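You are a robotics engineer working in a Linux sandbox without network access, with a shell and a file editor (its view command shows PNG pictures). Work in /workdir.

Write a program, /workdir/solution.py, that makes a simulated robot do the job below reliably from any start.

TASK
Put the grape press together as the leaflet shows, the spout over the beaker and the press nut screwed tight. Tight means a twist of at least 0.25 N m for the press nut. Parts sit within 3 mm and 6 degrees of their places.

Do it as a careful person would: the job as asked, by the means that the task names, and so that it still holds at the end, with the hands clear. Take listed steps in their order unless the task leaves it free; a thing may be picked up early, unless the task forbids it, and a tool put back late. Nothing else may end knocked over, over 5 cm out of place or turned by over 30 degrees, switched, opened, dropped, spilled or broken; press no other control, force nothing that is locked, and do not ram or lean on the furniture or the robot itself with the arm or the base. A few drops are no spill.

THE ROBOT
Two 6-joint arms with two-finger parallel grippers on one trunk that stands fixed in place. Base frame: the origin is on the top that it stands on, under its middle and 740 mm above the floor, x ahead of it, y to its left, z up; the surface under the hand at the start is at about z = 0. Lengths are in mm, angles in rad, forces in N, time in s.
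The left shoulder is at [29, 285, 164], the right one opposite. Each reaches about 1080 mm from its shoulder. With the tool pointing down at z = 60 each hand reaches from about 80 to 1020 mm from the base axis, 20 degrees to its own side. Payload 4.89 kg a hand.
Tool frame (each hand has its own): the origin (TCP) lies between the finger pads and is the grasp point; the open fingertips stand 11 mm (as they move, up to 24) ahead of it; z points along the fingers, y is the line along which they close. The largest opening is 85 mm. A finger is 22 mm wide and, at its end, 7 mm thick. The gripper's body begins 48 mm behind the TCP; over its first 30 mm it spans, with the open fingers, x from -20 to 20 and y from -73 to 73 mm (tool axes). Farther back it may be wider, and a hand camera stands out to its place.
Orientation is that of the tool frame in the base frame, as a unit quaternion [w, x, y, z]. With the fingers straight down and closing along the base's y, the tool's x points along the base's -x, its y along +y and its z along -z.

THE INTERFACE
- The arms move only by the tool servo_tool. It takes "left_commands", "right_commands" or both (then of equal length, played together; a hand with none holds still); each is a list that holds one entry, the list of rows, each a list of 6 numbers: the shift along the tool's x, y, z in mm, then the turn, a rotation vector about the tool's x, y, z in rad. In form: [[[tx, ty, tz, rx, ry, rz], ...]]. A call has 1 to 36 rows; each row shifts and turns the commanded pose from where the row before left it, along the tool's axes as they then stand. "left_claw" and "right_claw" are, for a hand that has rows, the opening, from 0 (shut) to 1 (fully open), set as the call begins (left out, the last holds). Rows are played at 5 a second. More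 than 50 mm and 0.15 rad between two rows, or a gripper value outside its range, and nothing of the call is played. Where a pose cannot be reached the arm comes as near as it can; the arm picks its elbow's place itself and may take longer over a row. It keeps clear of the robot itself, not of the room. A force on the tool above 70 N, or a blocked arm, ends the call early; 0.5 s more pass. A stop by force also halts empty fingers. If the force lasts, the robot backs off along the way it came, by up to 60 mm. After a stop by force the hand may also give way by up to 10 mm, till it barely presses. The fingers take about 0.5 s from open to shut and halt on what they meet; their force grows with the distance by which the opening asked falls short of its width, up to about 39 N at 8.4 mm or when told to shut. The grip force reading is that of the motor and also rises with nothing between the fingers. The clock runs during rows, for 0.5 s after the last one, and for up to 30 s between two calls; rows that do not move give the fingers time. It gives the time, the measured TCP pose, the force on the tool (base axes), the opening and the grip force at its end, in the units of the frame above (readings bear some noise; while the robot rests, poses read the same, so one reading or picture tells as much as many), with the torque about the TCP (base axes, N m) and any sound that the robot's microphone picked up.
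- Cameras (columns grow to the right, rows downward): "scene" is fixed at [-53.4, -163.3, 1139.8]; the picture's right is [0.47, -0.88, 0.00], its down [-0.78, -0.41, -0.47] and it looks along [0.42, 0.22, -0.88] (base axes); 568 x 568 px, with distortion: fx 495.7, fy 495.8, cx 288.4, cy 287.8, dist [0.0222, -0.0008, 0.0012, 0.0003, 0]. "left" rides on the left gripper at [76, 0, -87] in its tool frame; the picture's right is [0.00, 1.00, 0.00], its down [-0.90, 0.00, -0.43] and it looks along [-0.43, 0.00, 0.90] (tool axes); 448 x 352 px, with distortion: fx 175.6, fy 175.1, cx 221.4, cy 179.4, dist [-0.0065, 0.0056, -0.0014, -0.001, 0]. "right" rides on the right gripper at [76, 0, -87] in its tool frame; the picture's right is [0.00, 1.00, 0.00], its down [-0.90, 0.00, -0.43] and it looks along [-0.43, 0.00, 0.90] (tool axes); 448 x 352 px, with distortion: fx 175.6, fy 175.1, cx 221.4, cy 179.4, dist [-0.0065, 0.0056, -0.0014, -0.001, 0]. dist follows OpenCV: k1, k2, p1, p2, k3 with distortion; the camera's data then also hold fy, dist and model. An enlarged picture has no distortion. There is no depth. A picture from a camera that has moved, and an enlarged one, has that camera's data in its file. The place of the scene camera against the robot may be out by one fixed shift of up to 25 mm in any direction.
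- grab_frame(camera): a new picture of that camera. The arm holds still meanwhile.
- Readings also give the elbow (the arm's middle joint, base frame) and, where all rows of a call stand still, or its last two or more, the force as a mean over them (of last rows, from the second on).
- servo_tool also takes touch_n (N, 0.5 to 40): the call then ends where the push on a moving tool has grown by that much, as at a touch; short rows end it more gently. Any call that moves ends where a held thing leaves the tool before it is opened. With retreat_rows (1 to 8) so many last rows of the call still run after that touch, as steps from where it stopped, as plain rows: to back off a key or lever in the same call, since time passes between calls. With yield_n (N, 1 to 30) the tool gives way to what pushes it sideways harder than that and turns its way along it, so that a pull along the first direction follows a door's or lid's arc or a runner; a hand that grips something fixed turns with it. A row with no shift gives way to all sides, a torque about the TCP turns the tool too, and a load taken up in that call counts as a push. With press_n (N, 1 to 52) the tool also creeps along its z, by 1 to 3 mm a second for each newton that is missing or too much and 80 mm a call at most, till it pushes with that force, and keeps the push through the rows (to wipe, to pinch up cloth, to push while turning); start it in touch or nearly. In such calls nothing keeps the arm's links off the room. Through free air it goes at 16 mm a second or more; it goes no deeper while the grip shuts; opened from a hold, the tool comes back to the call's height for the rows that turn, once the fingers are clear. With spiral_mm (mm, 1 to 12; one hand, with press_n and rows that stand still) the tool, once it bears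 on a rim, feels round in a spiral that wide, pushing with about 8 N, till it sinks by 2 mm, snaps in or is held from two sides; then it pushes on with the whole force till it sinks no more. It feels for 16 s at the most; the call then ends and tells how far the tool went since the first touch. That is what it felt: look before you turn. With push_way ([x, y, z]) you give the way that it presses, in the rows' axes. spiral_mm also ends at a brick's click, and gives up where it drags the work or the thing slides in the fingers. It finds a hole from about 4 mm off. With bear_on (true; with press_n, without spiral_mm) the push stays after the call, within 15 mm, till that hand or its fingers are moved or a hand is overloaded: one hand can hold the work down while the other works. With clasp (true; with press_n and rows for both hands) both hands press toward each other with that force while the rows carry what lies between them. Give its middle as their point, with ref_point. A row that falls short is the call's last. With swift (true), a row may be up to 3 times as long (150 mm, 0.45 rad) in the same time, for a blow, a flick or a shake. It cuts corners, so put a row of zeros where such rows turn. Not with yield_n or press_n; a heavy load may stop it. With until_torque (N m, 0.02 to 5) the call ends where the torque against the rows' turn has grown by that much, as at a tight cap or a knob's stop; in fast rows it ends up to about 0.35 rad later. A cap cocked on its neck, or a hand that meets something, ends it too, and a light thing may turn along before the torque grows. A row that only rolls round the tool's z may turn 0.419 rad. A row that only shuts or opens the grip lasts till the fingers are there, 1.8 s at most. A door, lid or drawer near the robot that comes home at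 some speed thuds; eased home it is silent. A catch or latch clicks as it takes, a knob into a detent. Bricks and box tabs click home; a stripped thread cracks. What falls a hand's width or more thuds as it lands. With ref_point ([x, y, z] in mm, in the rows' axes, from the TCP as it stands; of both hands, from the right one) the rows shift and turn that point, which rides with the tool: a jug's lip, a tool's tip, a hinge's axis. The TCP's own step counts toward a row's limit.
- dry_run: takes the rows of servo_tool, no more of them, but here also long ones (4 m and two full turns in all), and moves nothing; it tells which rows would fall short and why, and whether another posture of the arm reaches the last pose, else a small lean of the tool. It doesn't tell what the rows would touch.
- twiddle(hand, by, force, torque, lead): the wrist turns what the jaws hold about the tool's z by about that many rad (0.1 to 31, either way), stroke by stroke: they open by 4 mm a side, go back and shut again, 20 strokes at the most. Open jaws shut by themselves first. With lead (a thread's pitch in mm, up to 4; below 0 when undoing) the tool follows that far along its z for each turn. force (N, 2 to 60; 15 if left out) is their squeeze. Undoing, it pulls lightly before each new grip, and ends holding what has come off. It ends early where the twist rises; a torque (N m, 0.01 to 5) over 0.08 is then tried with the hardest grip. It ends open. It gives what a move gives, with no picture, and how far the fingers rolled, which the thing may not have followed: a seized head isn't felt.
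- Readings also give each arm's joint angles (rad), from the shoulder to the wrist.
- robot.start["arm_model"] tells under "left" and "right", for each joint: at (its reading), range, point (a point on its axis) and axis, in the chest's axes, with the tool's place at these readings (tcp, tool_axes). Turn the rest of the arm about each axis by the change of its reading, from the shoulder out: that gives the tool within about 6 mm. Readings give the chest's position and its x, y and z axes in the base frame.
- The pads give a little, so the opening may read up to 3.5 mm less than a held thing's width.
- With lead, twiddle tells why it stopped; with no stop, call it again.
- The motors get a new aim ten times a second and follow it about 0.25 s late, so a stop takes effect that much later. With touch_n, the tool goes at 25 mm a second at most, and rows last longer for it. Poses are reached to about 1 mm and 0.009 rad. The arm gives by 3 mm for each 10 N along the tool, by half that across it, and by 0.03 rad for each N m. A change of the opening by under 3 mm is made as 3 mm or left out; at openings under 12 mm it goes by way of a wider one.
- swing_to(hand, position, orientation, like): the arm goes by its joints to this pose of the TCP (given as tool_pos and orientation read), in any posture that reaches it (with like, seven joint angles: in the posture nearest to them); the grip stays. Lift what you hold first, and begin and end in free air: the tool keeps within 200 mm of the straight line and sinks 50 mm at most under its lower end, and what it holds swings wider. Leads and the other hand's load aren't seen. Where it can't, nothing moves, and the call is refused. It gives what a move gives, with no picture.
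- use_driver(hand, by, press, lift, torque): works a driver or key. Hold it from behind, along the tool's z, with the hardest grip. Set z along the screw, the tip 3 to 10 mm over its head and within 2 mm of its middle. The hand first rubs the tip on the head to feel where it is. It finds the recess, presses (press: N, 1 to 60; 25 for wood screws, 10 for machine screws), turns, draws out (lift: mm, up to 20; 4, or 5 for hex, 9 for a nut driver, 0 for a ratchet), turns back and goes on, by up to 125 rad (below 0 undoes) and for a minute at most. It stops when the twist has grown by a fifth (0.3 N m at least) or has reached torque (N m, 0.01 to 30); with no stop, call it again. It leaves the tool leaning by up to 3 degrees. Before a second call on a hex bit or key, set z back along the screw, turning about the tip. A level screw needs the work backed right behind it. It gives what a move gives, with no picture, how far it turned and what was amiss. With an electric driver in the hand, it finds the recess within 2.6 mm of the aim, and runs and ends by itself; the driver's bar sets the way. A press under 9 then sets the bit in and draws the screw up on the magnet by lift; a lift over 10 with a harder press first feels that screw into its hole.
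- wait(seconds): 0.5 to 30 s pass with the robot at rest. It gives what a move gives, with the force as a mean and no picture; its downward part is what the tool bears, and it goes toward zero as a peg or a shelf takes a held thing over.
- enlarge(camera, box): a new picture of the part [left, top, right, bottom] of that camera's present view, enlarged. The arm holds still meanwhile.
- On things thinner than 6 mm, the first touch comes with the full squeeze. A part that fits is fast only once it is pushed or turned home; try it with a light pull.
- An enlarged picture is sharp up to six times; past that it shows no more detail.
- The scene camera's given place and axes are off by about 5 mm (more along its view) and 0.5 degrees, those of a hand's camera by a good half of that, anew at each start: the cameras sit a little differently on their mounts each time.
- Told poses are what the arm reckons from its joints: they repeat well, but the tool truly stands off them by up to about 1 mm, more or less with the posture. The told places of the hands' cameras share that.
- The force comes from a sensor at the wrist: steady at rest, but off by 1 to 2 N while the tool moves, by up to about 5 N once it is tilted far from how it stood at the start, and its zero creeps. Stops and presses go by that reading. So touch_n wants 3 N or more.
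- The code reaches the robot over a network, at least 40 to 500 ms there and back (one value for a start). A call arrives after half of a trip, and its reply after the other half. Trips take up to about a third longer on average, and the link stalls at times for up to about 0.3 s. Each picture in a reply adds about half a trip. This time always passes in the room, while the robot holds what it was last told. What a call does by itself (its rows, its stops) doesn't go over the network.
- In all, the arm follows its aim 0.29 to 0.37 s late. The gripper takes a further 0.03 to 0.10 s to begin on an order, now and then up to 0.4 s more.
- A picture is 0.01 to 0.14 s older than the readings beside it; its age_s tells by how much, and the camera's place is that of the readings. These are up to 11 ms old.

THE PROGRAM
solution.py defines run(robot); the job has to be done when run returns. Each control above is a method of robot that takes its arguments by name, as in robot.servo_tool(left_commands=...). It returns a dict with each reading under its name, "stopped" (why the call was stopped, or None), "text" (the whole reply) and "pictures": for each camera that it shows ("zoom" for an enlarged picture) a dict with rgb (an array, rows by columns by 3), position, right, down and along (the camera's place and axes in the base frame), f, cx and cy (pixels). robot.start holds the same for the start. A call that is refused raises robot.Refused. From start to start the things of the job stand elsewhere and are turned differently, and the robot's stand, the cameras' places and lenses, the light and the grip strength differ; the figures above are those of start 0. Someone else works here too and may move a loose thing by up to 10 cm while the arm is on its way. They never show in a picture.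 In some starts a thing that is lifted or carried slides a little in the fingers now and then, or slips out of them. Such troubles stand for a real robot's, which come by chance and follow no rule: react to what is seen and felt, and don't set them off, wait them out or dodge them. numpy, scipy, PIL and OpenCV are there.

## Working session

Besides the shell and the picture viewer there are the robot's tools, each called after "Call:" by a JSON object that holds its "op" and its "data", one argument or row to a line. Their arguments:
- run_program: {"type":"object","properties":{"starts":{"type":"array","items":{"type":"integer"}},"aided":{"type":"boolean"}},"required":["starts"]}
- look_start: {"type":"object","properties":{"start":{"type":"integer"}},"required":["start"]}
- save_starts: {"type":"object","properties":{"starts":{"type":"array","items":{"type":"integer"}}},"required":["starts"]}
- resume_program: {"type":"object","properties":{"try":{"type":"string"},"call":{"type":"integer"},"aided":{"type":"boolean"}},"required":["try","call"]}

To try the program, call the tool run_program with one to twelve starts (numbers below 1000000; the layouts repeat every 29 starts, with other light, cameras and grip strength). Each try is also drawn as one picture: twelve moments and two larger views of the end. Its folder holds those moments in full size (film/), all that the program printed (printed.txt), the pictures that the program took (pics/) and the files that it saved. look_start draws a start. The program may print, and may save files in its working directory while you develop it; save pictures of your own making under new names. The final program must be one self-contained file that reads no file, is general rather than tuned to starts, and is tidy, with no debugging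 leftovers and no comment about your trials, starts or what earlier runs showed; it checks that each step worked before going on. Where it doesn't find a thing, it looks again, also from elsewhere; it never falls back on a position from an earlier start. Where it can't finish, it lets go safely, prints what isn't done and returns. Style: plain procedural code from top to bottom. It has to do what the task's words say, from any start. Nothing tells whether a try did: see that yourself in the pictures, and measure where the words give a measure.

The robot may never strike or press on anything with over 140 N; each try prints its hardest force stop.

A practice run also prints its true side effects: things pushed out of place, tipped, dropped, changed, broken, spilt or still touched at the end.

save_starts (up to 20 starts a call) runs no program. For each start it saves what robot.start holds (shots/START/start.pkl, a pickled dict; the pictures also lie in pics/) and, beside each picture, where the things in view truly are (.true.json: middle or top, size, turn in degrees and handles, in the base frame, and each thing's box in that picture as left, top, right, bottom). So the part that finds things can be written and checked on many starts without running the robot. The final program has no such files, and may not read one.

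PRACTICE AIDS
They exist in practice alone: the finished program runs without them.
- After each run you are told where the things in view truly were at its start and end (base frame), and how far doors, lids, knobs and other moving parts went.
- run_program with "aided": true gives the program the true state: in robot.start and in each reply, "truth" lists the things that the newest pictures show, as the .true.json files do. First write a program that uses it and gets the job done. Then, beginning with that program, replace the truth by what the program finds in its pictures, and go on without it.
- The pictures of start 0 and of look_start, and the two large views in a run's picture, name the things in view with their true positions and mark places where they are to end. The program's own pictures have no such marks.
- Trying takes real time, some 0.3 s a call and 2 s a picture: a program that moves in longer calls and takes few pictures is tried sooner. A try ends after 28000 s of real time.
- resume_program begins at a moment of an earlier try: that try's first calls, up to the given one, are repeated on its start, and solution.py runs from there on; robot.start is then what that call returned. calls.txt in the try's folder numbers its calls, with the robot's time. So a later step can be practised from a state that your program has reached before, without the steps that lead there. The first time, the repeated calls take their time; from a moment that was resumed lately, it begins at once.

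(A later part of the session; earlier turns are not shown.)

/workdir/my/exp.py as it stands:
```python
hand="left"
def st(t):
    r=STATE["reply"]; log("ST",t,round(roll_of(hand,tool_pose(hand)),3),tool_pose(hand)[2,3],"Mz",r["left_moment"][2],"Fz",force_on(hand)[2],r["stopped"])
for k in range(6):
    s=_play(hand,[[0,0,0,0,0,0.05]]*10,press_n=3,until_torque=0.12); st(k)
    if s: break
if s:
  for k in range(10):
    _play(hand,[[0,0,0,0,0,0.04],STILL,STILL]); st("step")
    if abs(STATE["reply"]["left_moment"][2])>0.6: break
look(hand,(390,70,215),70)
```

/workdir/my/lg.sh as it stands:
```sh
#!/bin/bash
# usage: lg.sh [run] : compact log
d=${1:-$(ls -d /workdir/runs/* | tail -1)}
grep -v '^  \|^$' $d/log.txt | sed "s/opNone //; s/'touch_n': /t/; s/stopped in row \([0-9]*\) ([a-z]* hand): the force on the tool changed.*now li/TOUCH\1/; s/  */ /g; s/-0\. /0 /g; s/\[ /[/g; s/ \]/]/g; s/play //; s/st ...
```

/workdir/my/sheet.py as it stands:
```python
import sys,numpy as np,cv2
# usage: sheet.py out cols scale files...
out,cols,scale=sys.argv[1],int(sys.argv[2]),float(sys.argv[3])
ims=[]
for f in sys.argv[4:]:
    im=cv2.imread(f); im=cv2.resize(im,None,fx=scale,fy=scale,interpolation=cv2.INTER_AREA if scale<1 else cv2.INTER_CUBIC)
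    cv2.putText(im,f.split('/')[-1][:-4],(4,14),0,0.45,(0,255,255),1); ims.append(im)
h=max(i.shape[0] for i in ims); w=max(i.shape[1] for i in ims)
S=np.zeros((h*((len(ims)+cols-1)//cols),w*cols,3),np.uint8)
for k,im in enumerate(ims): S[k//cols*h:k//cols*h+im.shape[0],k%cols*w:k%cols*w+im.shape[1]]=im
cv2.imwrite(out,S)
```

```bash
cd /workdir && my/lg.sh runs/030_start34 | sed -n '/STEP 1 /,/LOSTVIEW/p' | grep -v settle | cut -c1-190
```

```text
[46 t74] === STEP 1 beaker 0
[52 t85] fit#2 beaker v[19] s0.29 [476.2 124.3 15.9] tilt29.7 d[-0.2 -22.7 1.9] rv[15. 25.6 2.1]
[55 t90] fit#3 beaker v[20] s0.16 [267.9 349.3 20.4] tilt26.3 d[-8.4 4.4 6.4] rv[-12.6 -23.1 0.1]
[60 t98] fit#4 beaker v[22] s0.73 [495.7 129.3 13.4] tilt27.8 d[9.9 -18. -0.6] rv[27.8 0.2 7.1]
[64 t104] fit#5 beaker v[22, 23] s0.82 [495.6 131.1 12.2] tilt30.3 d[0. 1. -1.9] rv[2.5 0. -1.6]
[65 t104] plan left beaker dry1 at[497.1 110.6 47.3] z[0 0.5 -0.9] roll0.6 strain0.0 put z[0. 0. -1.] roll-0.7
[68 t110] fit#6 beaker v[24] s0.77 [495.6 131.2 12.] tilt30.5 d[0.1 -0.1 -0.2] rv[0.2 0. 0.]
[72 t118] left n9 {t5.0} -> [497.6 110.2 47.3] F[-0.7 -2.1 0.6] w68.3 g0.1 
[73 t120] left n1 op0.0 {} -> [497.6 109.9 47.4] F[-0.4 -2.2 0.7] w51.7 g25.5 
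[78 t130] fit#7 beaker inhand v[25] s0.73 [-0.1 -0.1 41.6] tilt179.9 d[-0.1 -0.1 -0.8] rv[-0.1 0 0.]
[82 t138] left n6 {t5.0} -> [214.8 -7.2 56.1] F[0.9 -0.6 1.] w51.7 g26.4 TOUCH6 
[83 t139] left n1 op62.0 {} -> [214.8 -7.2 56.] F[0.2 -0.9 0.4] w61.9 g0.1 
[91 t149] fit#8 beaker v[26, 27] s0.84 [213.7 -7. 16.9] tilt0.1 d[-0.7 0.1 1.8] rv[-0.2 0 1.1]
[91 t149] === STEP 2 pan 0
[96 t158] fit#9 pan v[29] s0.92 [420.5 344.7 13.6] tilt0.3 d[-1.9 -7.8 -0.4] rv[0.1 0.3 -85.8]
[99 t162] fit#10 pan v[29, 30] s0.77 [420.7 344.7 14.3] tilt0.8 d[0 0.2 0.7] rv[0.1 0.5 -0.2]
[100 t162] plan left pan dry1 at[362.2 295. 50.8] z[0 0. -1.] roll0.9 strain0.0 put z[0. 0. -1.] roll1.8
[103 t168] fit#11 pan v[31] s0.82 [421.1 344. 14.4] tilt0.3 d[0.7 0.4 0.1] rv[-0.2 -0.7 0]
[107 t175] left n6 {t5.0} -> [363.1 294.5 51.7] F[-0.4 -0.5 0.7] w12.9 g0.0 
[108 t176] left n1 op0.0 {} -> [363.1 294.4 51.7] F[0.7 -0.6 1.1] w3.1 g22.0 
[113 t186] fit#12 pan inhand v[32] s0.29 [2.6 76.5 37.7] tilt179.6 d[-2.1 -1.5 -0.7] rv[0.2 -0.4 1.3]
[113 t186] PRINT pan: the pan is not seen in the fingers
[113 t186] RECOVER left pan [293.5 57.7 275.] from [363.1 294.4 51.7]
[117 t197] left n11 {t5.0} -> [363.8 294.4 52.8] F[-0.1 -0.4 -1.4] w3.1 g22.4 TOUCH11
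[118 t198] left n1 op12.3 {} -> [363.2 293.7 53.1] F[0.2 -0.3 0.4] w11.9 g0.0 
[126 t209] fit#13 pan v[33, 34] s0.10 [337.7 -4. 74.2] tilt2.4 d[2.2 0.5 0.6] rv[-1.5 -1.9 -0.3]
[132 t220] fit#14 pan v[36] s0.81 [419.5 343.5 13.9] tilt0.1 d[-2.2 -9.4 -0.1] rv[0 -0.2 94.9]
[135 t224] fit#15 pan v[36, 37] s0.68 [419.9 343.6 15.9] tilt0.7 d[0.1 -0.4 2.] rv[0.8 -0.2 -0.1]
[136 t224] plan left pan dry1 at[402.9 269. 52.8] z[0 0. -1.] roll0.2 strain0.0 put z[0. 0. -1.] roll-2.0
[139 t230] fit#16 pan v[38] s0.70 [421.1 343.8 14.9] tilt0.2 d[0.1 -1.3 -1.] rv[-0.5 0.4 0.]
[143 t237] left n6 {t5.0} -> [403.8 269.1 51.7] F[0.2 -0.5 0.1] w13.6 g0.1 
[144 t238] left n1 op0.0 {} -> [403.7 269.1 51.8] F[-1.2 -0.1 -0.4] w3.1 g22.1 
[149 t248] fit#17 pan inhand v[39] s0.32 [-0.5 74.9 45.2] tilt174.2 d[-1.7 0 -8.2] rv[1.5 -5.6 -1.2]
[152 t255] left n10 {t5.0} -> [406.9 -24.7 260.8] F[-1.4 -2.3 -3.6] w4.1 g22.6 
[153 t260] left n14 {t10.0} -> [407.6 -23.6 167.1] F[0.1 -1.8 -4.9] w4.1 g22.8 TOUCH12
[154 t263] left n14 {} -> [406.6 -23.8 242.4] F[-0.6 -0.8 -0.8] w0.0 g21.3 stopped in row 9 (left hand): the held thing left the tool; the commanded pose is now the measured one 
[154 t263] GOFAIL from [407.6 -23.6 167.1] rv[-106.5 138.5 -2.6] via [array([407.6, -23.6, 288.4])] at [406.6 -23.8 242.4] rv[-106.2 138.4 -2.6] [0.705, 0.147, 0.0, 1.698, 1.895, 1.658, 2.01
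[154 t263] PRINT pan: the left hand did not get there (stopped in row 9 (left hand): the held thing left the tool; the commanded pose is now the measured one)
[154 t263] RECOVER left pan lost [406.6 -23.8 242.4] from [403.7 269.1 51.8]
[155 t264] left n1 op12.3 {} -> [406.5 -23.9 242.4] F[-0.9 -1. -0.6] w11.9 g0.0 
[159 t271] LOSTVIEW 40
```

```bash
cd /workdir && python3 my/ov.py runs/030_start34 3 1 12 17 v40 2 3 v18; grep -n "fit#1[89]\|fit#2[0-3]" runs/030_start34/log.txt | cut -c1-160; grep -h -o "op0.0.* g[0-9.]*" runs/030_start4[03]/log.txt | grep -o "g[0-9.]*$" | tr '\n' ' '
```

```text
52:[165 t277] fit#18 pan v[41, 42] s0.15 [343.   -3.1  75.8] tilt0.5 d[-3.1 -0.2  2.2] rv[-0.4  0.3  0.8]
53:[170 t286] fit#19 pan v[44] s0.36 [384.9  -0.2  13.2] tilt12.3 d[-11.9  -8.4  -0.8] rv[ -3.3 -11.8  -0.1]
54:[173 t290] fit#20 pan v[44, 45] s0.23 [387.9  -1.6  13.2] tilt18.3 d[ 2.9 -1.4 -0.6] rv[-0.3 -6.1  0.7]
55:[176 t294] fit#21 pan v[46] s0.22 [390.3  61.  -13.8] tilt7.3 d[ -8.5  12.7 -27.8] rv[   3.2   10.7 -175.6]
56:[182 t304] fit#22 pan v[48] s0.40 [381.2 -10.2  16.4] tilt11.0 d[ -2.4 -24.3   2.4] rv[-6.1 -9.1  5.8]
57:[185 t308] fit#23 pan v[48, 49] s0.38 [387.9 -10.4  26.6] tilt21.9 d[ 8.1 -2.   8.9] rv[ -1.4 -11.6  -1.2]
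g39.4 g34.9 g39.3 g39.4 g38.9 g39.7 g38.7 g39.4 g39.3 g38.2 g38.8 g38.7 g38.5 g33.5 g30.5 
```

View /workdir/my/v.png

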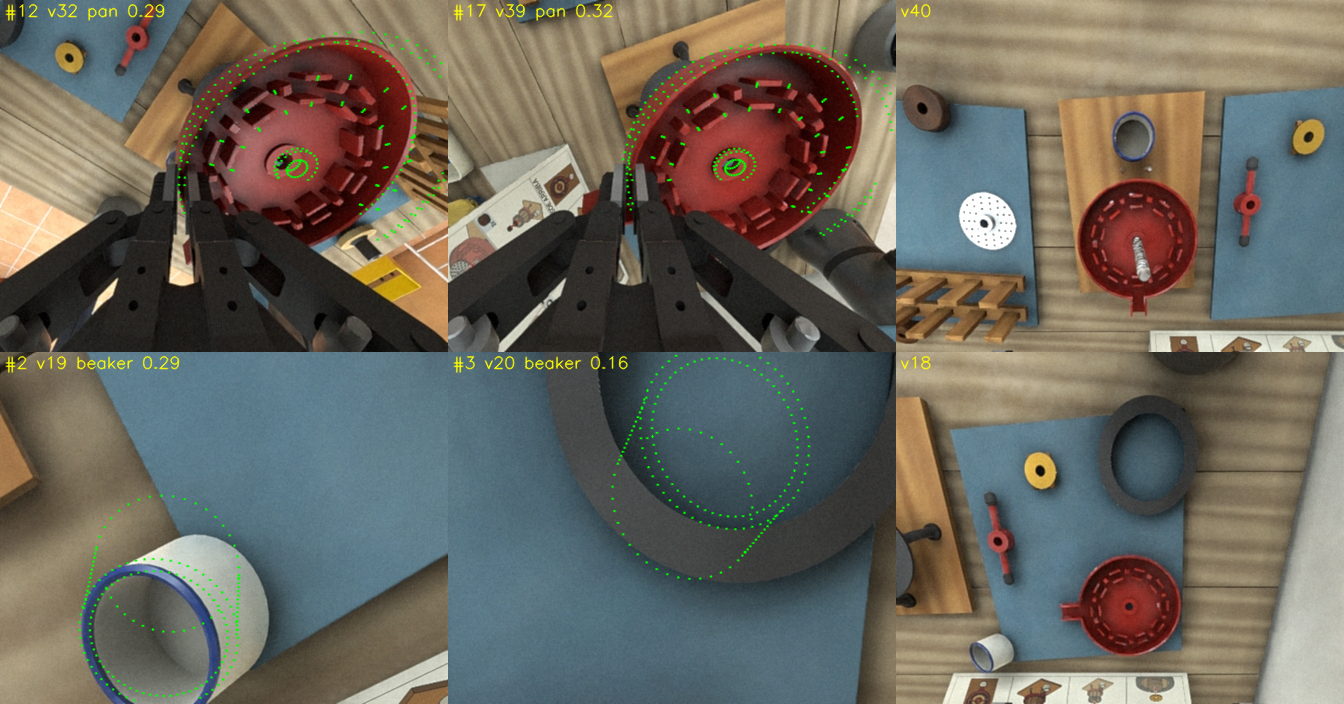

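```bash
cd /workdir && my/lg.sh runs/030_start40 | sed -n '/STEP 1 /,/STEP 2/p' | grep "fit\|plan" | cut -c1-150;  my/lg.sh runs/030_start40 | sed -n '/STEP 14 /,/PRINT/p' | cut -c1-150; my/lg.sh runs/030_start43 | sed -n '/STEP 2 /,$p' | grep "fit\|plan\|PRINT" | cut -c1-170; grep -m1 GOFAIL runs/030_start43/log.txt | cut -c1-200; python3 my/ov.py runs/030_start40 4 0.75 3 4; cp my/v.png my/a.png;  python3 my/sheet.py my/b.png 3 0.7 runs/030_start43/film/09* runs/030_start43/film/1*; cat > my/stack.py <<'E'
import cv2,numpy as np,sys
I=[cv2.imread(f) for f in sys.argv[1:]]; w=max(i.shape[1] for i in I)
cv2.imwrite('/workdir/my/v.png',np.vstack([cv2.copyMakeBorder(i,0,0,0,w-i.shape[1],0) for i in I]))
E
python3 my/stack.py my/a.png my/b.png
```

```text
[54 t88] fit#2 beaker v[19] s0.95 [436.9 310.2 16.1] tilt0.2 d[-0.1 -1.4 2.1] rv[0.1 -0.1 -0.8]
[57 t92] fit#3 beaker v[19, 20] s0.82 [436.5 310.3 13.9] tilt0.2 d[-0.4 0.1 -2.2] rv[0. 0.3 2.7]
[58 t92] plan left beaker dry1 at[436.6 310.2 54.7] z[0 0. -1.] roll0.3 strain0.0 put z[0. 0. -1.] roll-0.7
[61 t98] fit#4 beaker v[21] s0.08 [438.7 304.7 13.8] tilt0.4 d[2. -5.7 0] rv[-0.4 -0.5 0.]
[71 t111] fit#5 beaker v[22, 23] s0.23 [199.6 133.9 19.8] tilt2.2 d[2.6 1.3 4.8] rv[-2.2 -0.4 0]
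[76 t119] fit#6 beaker v[25] s0.94 [400.6 378.2 15.5] tilt0.3 d[0. -1.5 1.5] rv[-0.1 -0.3 -0.1]
[79 t124] fit#7 beaker v[25, 26] s0.85 [400.7 378.3 14.] tilt0.3 d[0.1 0.1 -1.5] rv[0.1 0 3.2]
[80 t124] plan left beaker dry1 at[400.5 378.3 54.7] z[0. 0. -1.] roll-0.1 strain0.1 put z[0. 0. -1.] roll-0.7
[83 t131] fit#8 beaker v[27] s0.79 [400.4 378.7 13.5] tilt0.2 d[-0.3 0.4 -0.5] rv[0. 0.5 0.]
[91 t148] fit#9 beaker inhand v[28] s0.75 [-0.3 -0.1 42.] tilt179.6 d[0.3 -0.1 -1.2] rv[0 -0.4 0]
[104 t166] fit#10 beaker v[29, 30] s0.80 [196.8 133.4 16.7] tilt0.1 d[-0.2 0.9 1.8] rv[-0.1 0 1.3]
[435 t715] === STEP 14 hoop 0
[441 t726] fit#61 hoop v[86] s0.88 [185.2 580.2 8.3] tilt8.0 d[-0.3 -3.5 -5.7] rv[-7.8 -1.7 0.8]
[444 t733] fit#62 hoop v[86, 87] s0.84 [185. 580.5 7.7] tilt7.9 d[-0.3 0.4 -0.5] rv[0. 0.2 -9.7]
[444 t733] plan left hoop NONE dry0
[445 t743] plan right hoop NONE dry0
[445 t743] PRINT hoop: neither hand can take it
[86 t121] fit#7 pan v[26] s0.89 [419.8 424.1 13.7] tilt0.5 d[4. 1.6 -0.3] rv[0.1 -0.5 -87.8]
[89 t125] fit#8 pan v[26, 27] s0.79 [419.7 423.9 14.2] tilt0.4 d[0.2 -0.1 0.5] rv[0 0. 0.]
[90 t125] plan left pan dry1 at[359.4 376.7 51.] z[0. 0 -1.] roll-1.9 strain0.2 put z[0 0 -1.] roll-1.0
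[93 t134] fit#9 pan v[28] s0.84 [420.2 424.9 14.1] tilt0.2 d[-1. 0.5 -0.1] rv[-0.2 0.1 -0.1]
[102 t149] fit#10 pan inhand v[29] s0.70 [-1.3 -75.1 40.7] tilt177.4 d[-0.2 -1.9 -3.7] rv[-2.1 -1.4 1.5]
[116 t172] fit#11 pan v[30, 31] s0.74 [397.4 68.1 73.7] tilt0.6 d[-0.1 0.8 0.2] rv[-0.3 0.6 0.1]
[122 t182] fit#12 strainer v[33] s0.92 [312.4 -116.8 13.6] tilt0.0 d[0.2 0 -0.4] rv[0. 0 7.9]
[125 t185] fit#13 strainer v[33, 34] s0.87 [312.3 -116.7 14.6] tilt0.2 d[0 0.1 1.] rv[0 0.2 -6.5]
[125 t185] plan right strainer NONE dry0
[126 t189] plan left strainer NONE dry0
[126 t189] PRINT strainer: neither hand can take it
[132 t195] fit#14 strainer v[35, 36] s0.19 [400.8 71.6 87.4] tilt2.3 d[-3.4 -2.8 4.9] rv[1.7 1.5 -0.6]
[137 t202] fit#15 strainer v[38] s0.14 [567.2 100.6 1.4] tilt9.8 d[-4.9 -19.6 -12.6] rv[9.3 3.2 0.1]
[140 t206] fit#16 strainer v[39] s0.31 [580.5 275.7 2.2] tilt12.5 d[6.3 17.5 -11.8] rv[-6.4 -10.8 -0.5]
[143 t208] fit#17 strainer v[39, 40] s0.15 [580.3 275.3 5.] tilt12.5 d[0.4 -0.6 2.7] rv[-1.1 0.7 -4.5]
[148 t215] fit#18 strainer v[42] s0.23 [702.2 120.4 6.9] tilt13.1 d[-0.4 8.4 -7.1] rv[7.7 -10.6 -1.6]
[151 t218] fit#19 strainer v[43] s0.15 [570.3 124.7 13.6] tilt15.2 d[3.7 2.7 -0.4] rv[6.2 -13.9 -0.5]
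[156 t225] fit#20 strainer v[45] s0.98 [312.6 -115.7 13.8] tilt0.2 d[-0.8 0.5 -0.2] rv[0. 0.2 0]
[159 t228] fit#21 strainer v[45, 46] s0.86 [312.6 -115.5 13.4] tilt0.2 d[-0.1 0.2 -0.4] rv[0 0. -1.1]
[160 t228] plan left strainer dry1 at[302.2 -115.3 42.9] z[0.6 0 -0.8] roll-1.0 strain0.0 put z[0.5 -0.3 -0.8] roll0.0
[161 t230] PRINT strainer: the left hand did not get there (out of reach)
[163 t232] PRINT Stopped: the left hand did not get there (out of reach). Not done: strainer, stave, stave, stave, stave, stave, stave, stave, stave, stave, stave, hoop, 
[161 t230] GOFAIL from [ 232.2 -195.5  295.2] rv[ -27.  -177.9   -0.4] via [array([ 302.3, -115.3,  164. ])] at [ 246.4 -180.4  270. ] rv[ 22.2 171.5   1. ] [1.098, 0.284, 0.0, 1.461, 1.805, 1.679, 0.
```

View /workdir/my/v.png

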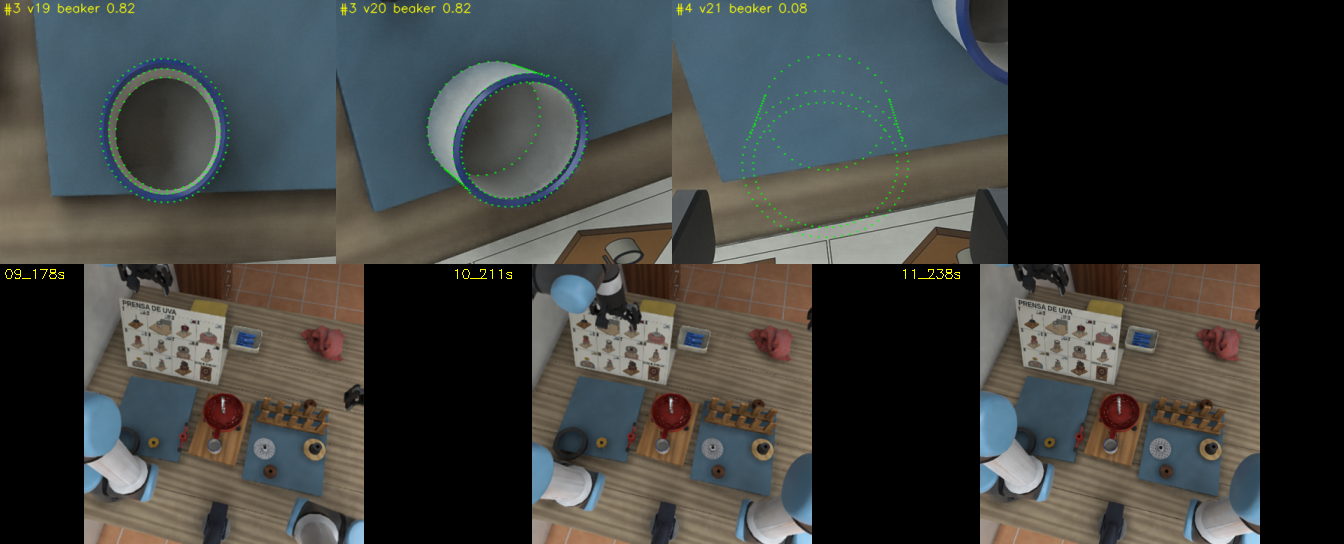

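```bash
cd /workdir && wc -l src/*.py && cat build.py && cat src/a_head.py
```

```text
  184 src/a_head.py
  206 src/b_motion.py
  354 src/c_vision.py
  167 src/d_look.py
  318 src/e_job.py
   84 src/z_dev.py
 1313 total
# usage: build.py final | dev [last] [run_dir step]
import sys,glob,pickle,re
a=sys.argv[1:]
s=''.join(open(f).read().rstrip()+'\n\n\n' for f in sorted(glob.glob('/workdir/src/[a-y]_*.py'))).rstrip()+'\n'
if a[0] in('dev','exp'):
    exp=open('/workdir/my/exp.py').read() if a[0]=='exp' else None
    s+=open('/workdir/src/z_dev.py').read()
    s+=f"\nLAST={a[1] if len(a)>1 else 99}\n"
    if len(a)>2:
        st=pickle.load(open(f'{a[2]}/state_{a[3]}.pkl','rb'))
        import numpy as np
        st['lens']={h:{**st['lens'][h],'rgb':np.zeros((352,448,0))} for h in ('left','right')}
        s+=f"RESUME=({a[3]},{pickle.dumps(st)!r})\n"
        print(re.search(r'\[(\d+) t\d+\] === STEP '+a[3]+' ',open(a[2]+'/log.txt').read())[0])
    else: s+="RESUME=None\n"
    s+=f"EXP={exp!r}\n"
open('/workdir/solution.py','w').write(s)
compile(s,'solution.py','exec')
"""Puts the grape press together as its leaflet shows.

Order: beaker, juice pan, strainer disc, ten staves, top hoop, pressing plate,
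two spacer blocks, thrust washer, press nut.

The hand cameras are first calibrated on the press stand. Each part is then found
by its colour, measured by fitting its edges, gripped, measured again in the
fingers, lowered until it is felt to sit, and checked in a new picture.

Lengths are in mm and angles in rad. Poses are 4 x 4 matrices in the base frame.
"""
import cv2
import numpy as np
from scipy.spatial.transform import Rotation

# The hands.
HANDS = ("left", "right")
DOWN = np.diag([-1.0, 1.0, -1.0, 1.0])
CAMERA_PLACE = np.array([76.0, 0.0, -87.0])
CAMERA_AXES = np.array([[0.0, 1.0, 0.0], [-0.9028, 0.0, -0.43], [-0.43, 0.0, 0.9028]]).T
FULL_OPENING = 85.0
WRIST_LENGTH, WRIST_STEP, WRIST_OFFSET = 242.0, 100.0, 127.0
STILL = [0.0] * 6
PARK = (600.0, 340.0, 440.0)
VIEW_HEIGHT, HOVER = 295.0, 50.0
PALM_LIMIT = 179.0
# The foot of each arm has a collar of this radius and top, under which a flat part can lie.
COLLAR = (104.0, 80.0)

# Beyond this x stand the leaflet and other things, which are taken to be this high.
WORK_DEPTH, UNKNOWN_TOP = 440.0, 235.0
# Beyond this y there may be a wall.
WALL = 580.0

# The stand: its frame is on the table under the spindle, the beaker's recess at -x.
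MAT_TOP, BOARD_TOP, PLATFORM_TOP, SPINDLE_TOP = 14.0, 19.0, 73.0, 225.0
BOARD_MIDDLE = (-40.25, 0.0, BOARD_TOP)
RECESS_X, RECESS_FLOOR = -125.5, 15.0
SOCKET_RADIUS, SOCKET_FLOOR = 52.2, 78.5
SOCKET_ANGLES = np.radians(np.arange(0, 360, 36))
STAVE_SIZE, CHAMFER = np.array([26.0, 9.0, 100.0]), 1.5
RACK_TOP = 32.0
RACK_PLACES = [(x, y) for y in (-27.5, 27.5) for x in (-112.0, -56.0, 0.0, 56.0, 112.0)]

# Outlines (radius, height) of the round parts, each standing on its foot.
OUTLINES = {
    "beaker": [(0, 0), (26, 3), (26, 42.5), (23.6, 42.5), (23.6, 3.8), (0, 3.8)],
    "pan": [(6.5, 0), (77.2, 0), (78.1, 24.5), (74.7, 24.7), (75, 4), (13, 4.5), (13, 8.6), (6.5, 8.7)],
    "strainer": [(6.7, 0), (42, 0), (42, 3), (12, 3), (12, 17), (6.7, 17)],
    "hoop": [(61.4, 0.5), (64, 0.5), (64, 18), (47.3, 18), (47.6, 16), (58, 15)],
    "plate": [(6.7, 0), (42, 1.5), (42, 13.8), (22, 13.8), (16, 14), (16, 54.8), (6.7, 54.9)],
    "block": [(6.7, 0), (24.9, 1.5), (24.9, 20.4), (23.5, 22), (6.7, 22)],
    "washer": [(6.7, 0), (20, 1), (20, 4.9), (6.7, 4.9)],
    "nut": [(6.3, 0), (16, 0), (16, 3.5), (14, 3.5), (14, 23.7), (6.3, 23.7)],
    "stand": [(0, 67), (60, 67), (60, 73), (6, 73), (6, 221), (4, 225), (0, 225)],
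}

# Colours as log(red / green), log(blue / green) and log(green), each with its spread,
# taken from the mean of the mat's and the table's.
COLOURS = {
    "mat": ((-0.19, 0.16, -0.07), (0.08, 0.08, 0.6)),
    "table": ((0.19, -0.16, 0.07), (0.06, 0.07, 0.6)),
    "red": ((1.0, -0.07, -0.8), (0.35, 0.15, 0.7)),
    "brass": ((0.33, -0.82, 0.15), (0.13, 0.2, 0.7)),
    "iron": ((0.06, 0.04, -0.65), (0.08, 0.08, 0.3)),
    "steel": ((0.08, 0.0, 0.4), (0.07, 0.07, 0.6)),
    "enamel": ((0.06, -0.01, 0.0), (0.07, 0.07, 0.6)),
    "blue": ((-0.1, 0.5, -0.4), (0.13, 0.25, 0.6)),
    "oak": ((0.36, -0.39, 0.0), (0.08, 0.09, 0.5)),
    "birch": ((0.26, -0.35, 0.35), (0.06, 0.08, 0.3)),
    "walnut": ((0.39, -0.19, -0.7), (0.1, 0.08, 0.35)),
    "hole": ((0.1, 0.0, -2.0), (0.4, 0.4, 0.7)),
}

# How each thing looks from above: the height that it is sought at, and rings
# (colour, inner radius, outer radius, height) that have that colour or, with "not", lack it.
LOOKS = {
    "stand": (73, [("iron", 15, 52, 73), ("oak", 72, 90, 19)]),
    "beaker": (58, [("enamel", 0, 19, 58), ("blue", 21, 28, 58), ("not enamel", 45, 60, 30)]),
    "pan": (30, [("red", 15, 72, 30), ("not red", 88, 100, 30)]),
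    "strainer": (25, [("steel", 16, 38, 17), ("not steel", 48, 58, 17), ("not steel", 0, 5, 31)]),
    "hoop": (30, [("iron", 50, 62, 30), ("not iron", 0, 38, 20), ("not iron", 74, 84, 20)]),
    "plate": (30, [("birch", 26, 39, 28), ("not birch", 0, 15, 40), ("not birch", 50, 60, 20)]),
    "block": (32, [("walnut", 9, 21, 32), ("hole", 0, 6, 32), ("not walnut", 36, 46, 25)]),
    "washer": (25, [("brass", 9, 17, 25), ("not brass", 25, 32, 25)]),
    "nut": (36, [("red", 8, 14, 36), ("not red", 24, 40, 30), ("not red", 0, 4, 36)]),
}

# How each part is gripped: the point of its top that lies between the pads, its width there, how far
# the pads reach past that point, how much wider the fingers come and go, and the leans of the tool that suit it.
GRIPS = {
    "beaker": ((0, 0, 46), 52.0, 26.0, (16, 10), (0.0, 0.3, -0.3)),
    "pan": ((0, 76.5, 25), 3.3, 12.0, (10, 9), (0.0,)),
    "strainer": ((0, 0, 17), 24.0, 7.7, (14, 8), (-0.7, 0.96)),
    "stave": ((0, 0, 100), 9.0, 11.0, (11, 5), (0.0,)),
    "hoop": ((0, 55, 18), 18.0, 11.0, (12, 7), (0.5, 0.65, 0.8, -0.5)),
    "plate": ((0, 0, 55), 32.0, 12.0, (14, 6), (0.0,)),
    "block": ((0, 0, 22), 50.0, 14.0, (14, 6), (0.0, 0.25, -0.25, 0.45, -0.45)),
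    "washer": ((0, 0, 5), 40.0, 4.4, (14, 8), (0.0,)),
    "nut": ((0, 0, 24), 30.0, 14.0, (14, 10), (0.0,)),
}

# The radius and the height of each part.
SIZES = {"beaker": (27, 47), "pan": (106, 26), "strainer": (42, 17), "stave": (14, 100), "hoop": (64, 18),
         "plate": (42, 55), "block": (25, 22), "washer": (20, 5), "nut": (62, 24)}

# The heights of the parts' feet on the stand; that of the nut is where its thread takes.
SEAT_HEIGHTS = {"pan": 73.5, "strainer": 82.5, "hoop": 164.0, "plate": 100.0, "block": 155.0, "washer": 199.0,
                "nut": 215.0}
NUT_TIGHT_HEIGHT, NUT_TWIST = 203.5, 0.45

STEPS = [("stand", 0), ("beaker", 0), ("pan", 0), ("strainer", 0), *[("stave", k) for k in range(10)], ("hoop", 0),
         ("plate", 0), ("block", 0), ("block", 1), ("washer", 0), ("nut", 0)]

STATE = {}


# ---------------------------------------------------------------- poses

def shift(x=0.0, y=0.0, z=0.0):
    pose = np.eye(4)
    pose[:3, 3] = x, y, z
    return pose


def turn(x=0.0, y=0.0, z=0.0):
    pose = np.eye(4)
    pose[:3, :3] = cv2.Rodrigues(np.array([x, y, z], float))[0]
    return pose


def turned_about(pose, point, vector):
    return shift(*point) @ turn(*vector) @ shift(*-np.asarray(point)) @ pose


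def turn_of(pose):
    return Rotation.from_matrix(pose[:3, :3]).as_rotvec()


def place_of(pose):
    return pose[:3, 3].copy()


def moved(pose, points):
    return np.asarray(points, float) @ pose[:3, :3].T + pose[:3, 3]


def inverse(pose):
    return np.linalg.inv(pose)


def length(vector):
    return float(np.linalg.norm(vector))


def unit(vector):
    return np.asarray(vector, float) / length(vector)


def wrapped(angle):
    return (angle + np.pi) % (2 * np.pi) - np.pi


def heading_of(pose):
    return float(np.arctan2(pose[1, 0], pose[0, 0]))


def tilt_of(pose):
    return float(np.arccos(np.clip(pose[2, 2], -1, 1)))


def circle(radius, height, count):
    angles = (np.arange(count) + 0.5) * 2 * np.pi / count
    points = np.stack([radius * np.cos(angles), radius * np.sin(angles), np.full(count, float(height))], 1)
    return points, np.stack([-np.sin(angles), np.cos(angles), np.zeros(count)], 1)


def segment(start, end, spacing=4.0):
    start, end = np.array(start, float), np.array(end, float)
    count = max(3, int(length(end - start) / spacing))
    points = start + np.outer((np.arange(count) + 0.5) / count, end - start)
    return points, np.tile((end - start) / length(end - start), (count, 1))
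```

```bash
cd /workdir && cat src/b_motion.py
```

```text
# ---------------------------------------------------------------- the arms

def tool_pose(hand):
    w, x, y, z = STATE["reply"][hand + "_orientation"]
    pose = shift(*STATE["reply"][hand + "_tool_pos"])
    pose[:3, :3] = Rotation.from_quat([x, y, z, w]).as_matrix()
    return pose


def opening_of(hand):
    return float(STATE["reply"][hand + "_gripper_width"])


def force_on(hand):
    return np.array(STATE["reply"][hand + "_wrist_force"], float)


def other_hand(hand):
    return "right" if hand == "left" else "left"


def side_of(hand):
    return 1.0 if hand == "left" else -1.0


def wrist_of(hand, place, pointing):
    """The middle of the wrist, the axis of its second joint, the end of the forearm and the arm's heading."""
    middle = place - WRIST_LENGTH * pointing
    offset = (middle - STATE["shoulder"][hand])[:2]
    heading = np.arctan2(offset[1], offset[0]) + side_of(hand) * np.arcsin(min(1.0, WRIST_OFFSET / length(offset)))
    across = np.array([-np.sin(heading), np.cos(heading), 0.0])
    axis = unit(np.cross(pointing, across))
    return middle, axis, middle - WRIST_STEP * axis + side_of(hand) * WRIST_OFFSET * across, heading


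def roll_of(hand, pose):
    """The angle of the last joint at this pose of the tool."""
    axis = wrist_of(hand, place_of(pose), pose[:3, 2])[1]
    return float(np.arctan2(-pose[:3, 0] @ np.cross(pose[:3, 2], axis), -pose[:3, 0] @ axis))


def tool_at(hand, place, pointing=(0.0, 0.0, -1.0), roll=0.0):
    pose, z = shift(*place), unit(pointing)
    axis = wrist_of(hand, place_of(pose), z)[1]
    x = -np.cos(roll) * axis - np.sin(roll) * np.cross(z, axis)
    pose[:3, :3] = np.stack([x, np.cross(z, x), z], 1)
    return pose


def strain(hand, pose):
    """0 where the arm is at ease; about 1 and more near its ends, folded up against itself or near the wall."""
    middle, _, forearm, heading = wrist_of(hand, place_of(pose), pose[:3, 2])
    span = forearm - STATE["shoulder"][hand]
    out = span[:2] @ [np.cos(heading), np.sin(heading)]
    leftmost = max(pose[1, 3] + 90, middle[1] + 90, forearm[1] + 60)
    return max(0.0, (230 - length(span)) / 60, (length(span) - 760) / 45, (110 - out) / 70,
               (abs(roll_of(hand, pose)) - 2.5) / 0.35, 1 + (leftmost - WALL) / 50)


def rows_through(hand, poses, step, swing=0.13):
    """Rows that lead from where the tool is through these poses, the last joint keeping within its range."""
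    rows, here = [], tool_pose(hand)
    for there in poses:
        (place, pointing, roll), (new_place, new_pointing, new_roll) = (
            (place_of(pose), pose[:3, 2], roll_of(hand, pose)) for pose in (here, there))
        count = max(1, int(np.ceil(max(length(new_place - place) / step, abs(new_roll - roll) / swing))))
        while True:
            path = [here] + [tool_at(hand, place + s * (new_place - place), pointing + s * (new_pointing - pointing),
                                     roll + s * (new_roll - roll)) for s in np.arange(1, count + 1) / count]
            steps = [inverse(before) @ after for before, after in zip(path, path[1:])]
            if max(length(turn_of(each)) for each in steps) <= 1.1 * swing or count > 200:
                break
            count += 1 + count // 8
        rows += [[float(value) for value in (*place_of(each), *turn_of(each))] for each in steps]
        here = there
    return rows


def play(hand, rows, opening=None, **options):
    """Plays rows; tells why they were stopped, or None."""
    if opening is not None:
        options[hand + "_claw"] = float(np.clip(opening / FULL_OPENING, 0, 1))
    for first in range(0, len(rows), 36):
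        STATE["reply"] = STATE["robot"].servo_tool(**{hand + "_commands": [rows[first:first + 36]]}, **options)
        if STATE["reply"]["stopped"]:
            break
    return STATE["reply"]["stopped"]


def go(hand, *poses, step=40.0, opening=None):
    """Moves through free air."""
    stopped = play(hand, rows_through(hand, poses, step) + [STILL], opening)
    if stopped or length(place_of(tool_pose(hand)) - place_of(poses[-1])) > 8:
        raise RuntimeError(f"the {hand} hand did not get there ({stopped or 'out of reach'})")


def settle(hand, pose):
    """Moves to a pose close by, and corrects what is left over."""
    for _ in range(3):
        miss = inverse(tool_pose(hand)) @ pose
        if length(place_of(miss)) < 0.6 and length(turn_of(miss)) < 0.006:
            break
        go(hand, pose, step=15.0)


def feel(hand, pose, step, force):
    """Moves slowly toward a pose; tells whether something was touched on the way."""
    return play(hand, rows_through(hand, [pose], step), touch_n=force) is not None


def set_opening(hand, opening):
    play(hand, [STILL], opening)


def in_reach(hand, poses):
    try:
        reply = STATE["robot"].dry_run(**{hand + "_commands": [rows_through(hand, poses, 400.0, 0.8)]})
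    except STATE["robot"].Refused:
        return False
    return "short" not in reply["text"]


# ---------------------------------------------------------------- keeping clear

def box_points(low, high):
    spans = [np.linspace(a, b, 2 + int((b - a) / 16)) for a, b in zip(low, high)]
    return np.stack(np.meshgrid(*spans), -1).reshape(-1, 3)


def gripper_points(opening):
    """Points that fill the gripper and its camera, in the tool frame."""
    half, tip = opening / 2, fingertip(opening)
    finger = np.vstack([box_points((-11, half, -20), (11, half + 13, tip - 6)),
                        box_points((-11, half, tip - 1), (11, half + 7, tip)),
                        box_points((-19, half, -45), (19, min(73, half + 33), -22))])
    return np.vstack([finger, finger * [1, -1, 1], box_points((-20, -68, -80), (20, 68, -48)),
                      box_points((-55, -17, -118), (-30, 17, -80)), box_points((62, -24, -115), (97, 24, -82)),
                      *[circle(40, z, 10)[0] for z in (-100, -130, -160)]])


def gap(points, columns):
    """The least distance between points and upright columns (x, y, radius, top)."""
    columns = np.array(columns, float).reshape(-1, 4)
    beside = np.linalg.norm(points[:, None, :2] - columns[:, :2], axis=2) - columns[:, 2]
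    return float(np.maximum(beside, points[:, 2:] - columns[:, 3]).min(initial=200.0))


def clearance(hand, pose, points, columns):
    middle, axis, forearm, _ = wrist_of(hand, place_of(pose), pose[:3, 2])
    wrist = np.array([middle, middle - WRIST_STEP * axis, forearm])
    return min(gap(moved(pose, points), columns), gap(wrist, columns) - 70)


def stand_columns(hand):
    columns = [(0, 0, 7, SPINDLE_TOP + 3), (0, 0, 61, PLATFORM_TOP), (-88, 17, 4, 94), (-88, -17, 4, 94),
               (0, 0, 115, BOARD_TOP), (-90, 0, 115, BOARD_TOP)]
    built = {"beaker": (RECESS_X, 0, 27, 63), "pan": (0, 0, 108, 99), "stave": (0, 0, 65, 183),
             "nut": (0, 0, 62, 250)}
    columns += [built[name] for name, _ in STATE["fitted"] if name in built]
    return [(*moved(STATE["stand"][hand], [x, y, 0])[:2], radius, top) for x, y, radius, top in set(columns)]


def loose_columns(without=None):
    """The parts that lie about and the rack, but for whatever stands at this point."""
    columns = list(STATE["loose"])
    if STATE["rack"] is not None:
        columns += [(*moved(STATE["rack"], [x, y, 0])[:2], 30, RACK_TOP) for x, y in RACK_PLACES]
        columns += [(*place_of(stave)[:2], 14, MAT_TOP + STAVE_SIZE[2]) for stave in STATE["staves"]]
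    return [column for column in columns if without is None or length(np.array(column[:2]) - without[:2]) > 22]


def route(hand, start, end, hang):
    """Poses that lead over the things on the table; hang is how far hand and load reach below the TCP."""
    begin, finish = place_of(start), place_of(end)
    shares = np.linspace(0, 1, 2 + int(length((finish - begin)[:2]) / 25))
    line = begin + np.outer(shares, finish - begin)
    columns = np.array(stand_columns(hand) + loose_columns() if hand in STATE["stand"] else [(0, 0, 2000, 280)])
    near = np.linalg.norm(line[:, None, :2] - columns[:, :2], axis=2) < columns[:, 2] + 125
    tops = np.maximum((near * columns[:, 3]).max(1), np.where(line[:, 0] > WORK_DEPTH, UNKNOWN_TOP, 80.0))
    heights = tops + hang + 20
    heights[0], heights[-1] = max(heights[0], begin[2]), max(heights[-1], finish[2])
    hull = []
    for index in range(len(line)):
        while len(hull) > 1 and heights[hull[-1]] <= np.interp(shares[hull[-1]], shares[[hull[-2], index]],
                                                               heights[[hull[-2], index]]) + 1:
            hull.pop()
        hull.append(index)
    rolls = roll_of(hand, start), roll_of(hand, end)
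    return [tool_at(hand, (*line[i, :2], heights[i]), start[:3, 2] + shares[i] * (end[:3, 2] - start[:3, 2]),
                    rolls[0] + shares[i] * (rolls[1] - rolls[0])) for i in hull] + [end]


def travel(hand, end, hang=30.0, opening=None):
    """Goes up, across and down, with a halt before and after the way across."""
    poses = route(hand, tool_pose(hand), end, hang)
    for leg in (poses[:1], poses[1:-1], poses[-1:]):
        if len(leg) > 1 or np.abs(leg[0] - tool_pose(hand))[:3].dot([300, 300, 300, 1]).max() > 4:
            go(hand, *leg, opening=opening)


def park(hand):
    place = (PARK[0], side_of(hand) * PARK[1], PARK[2])
    if length(place_of(tool_pose(hand)) - place) > 10:
        travel(hand, tool_at(hand, place), opening=FULL_OPENING)
```

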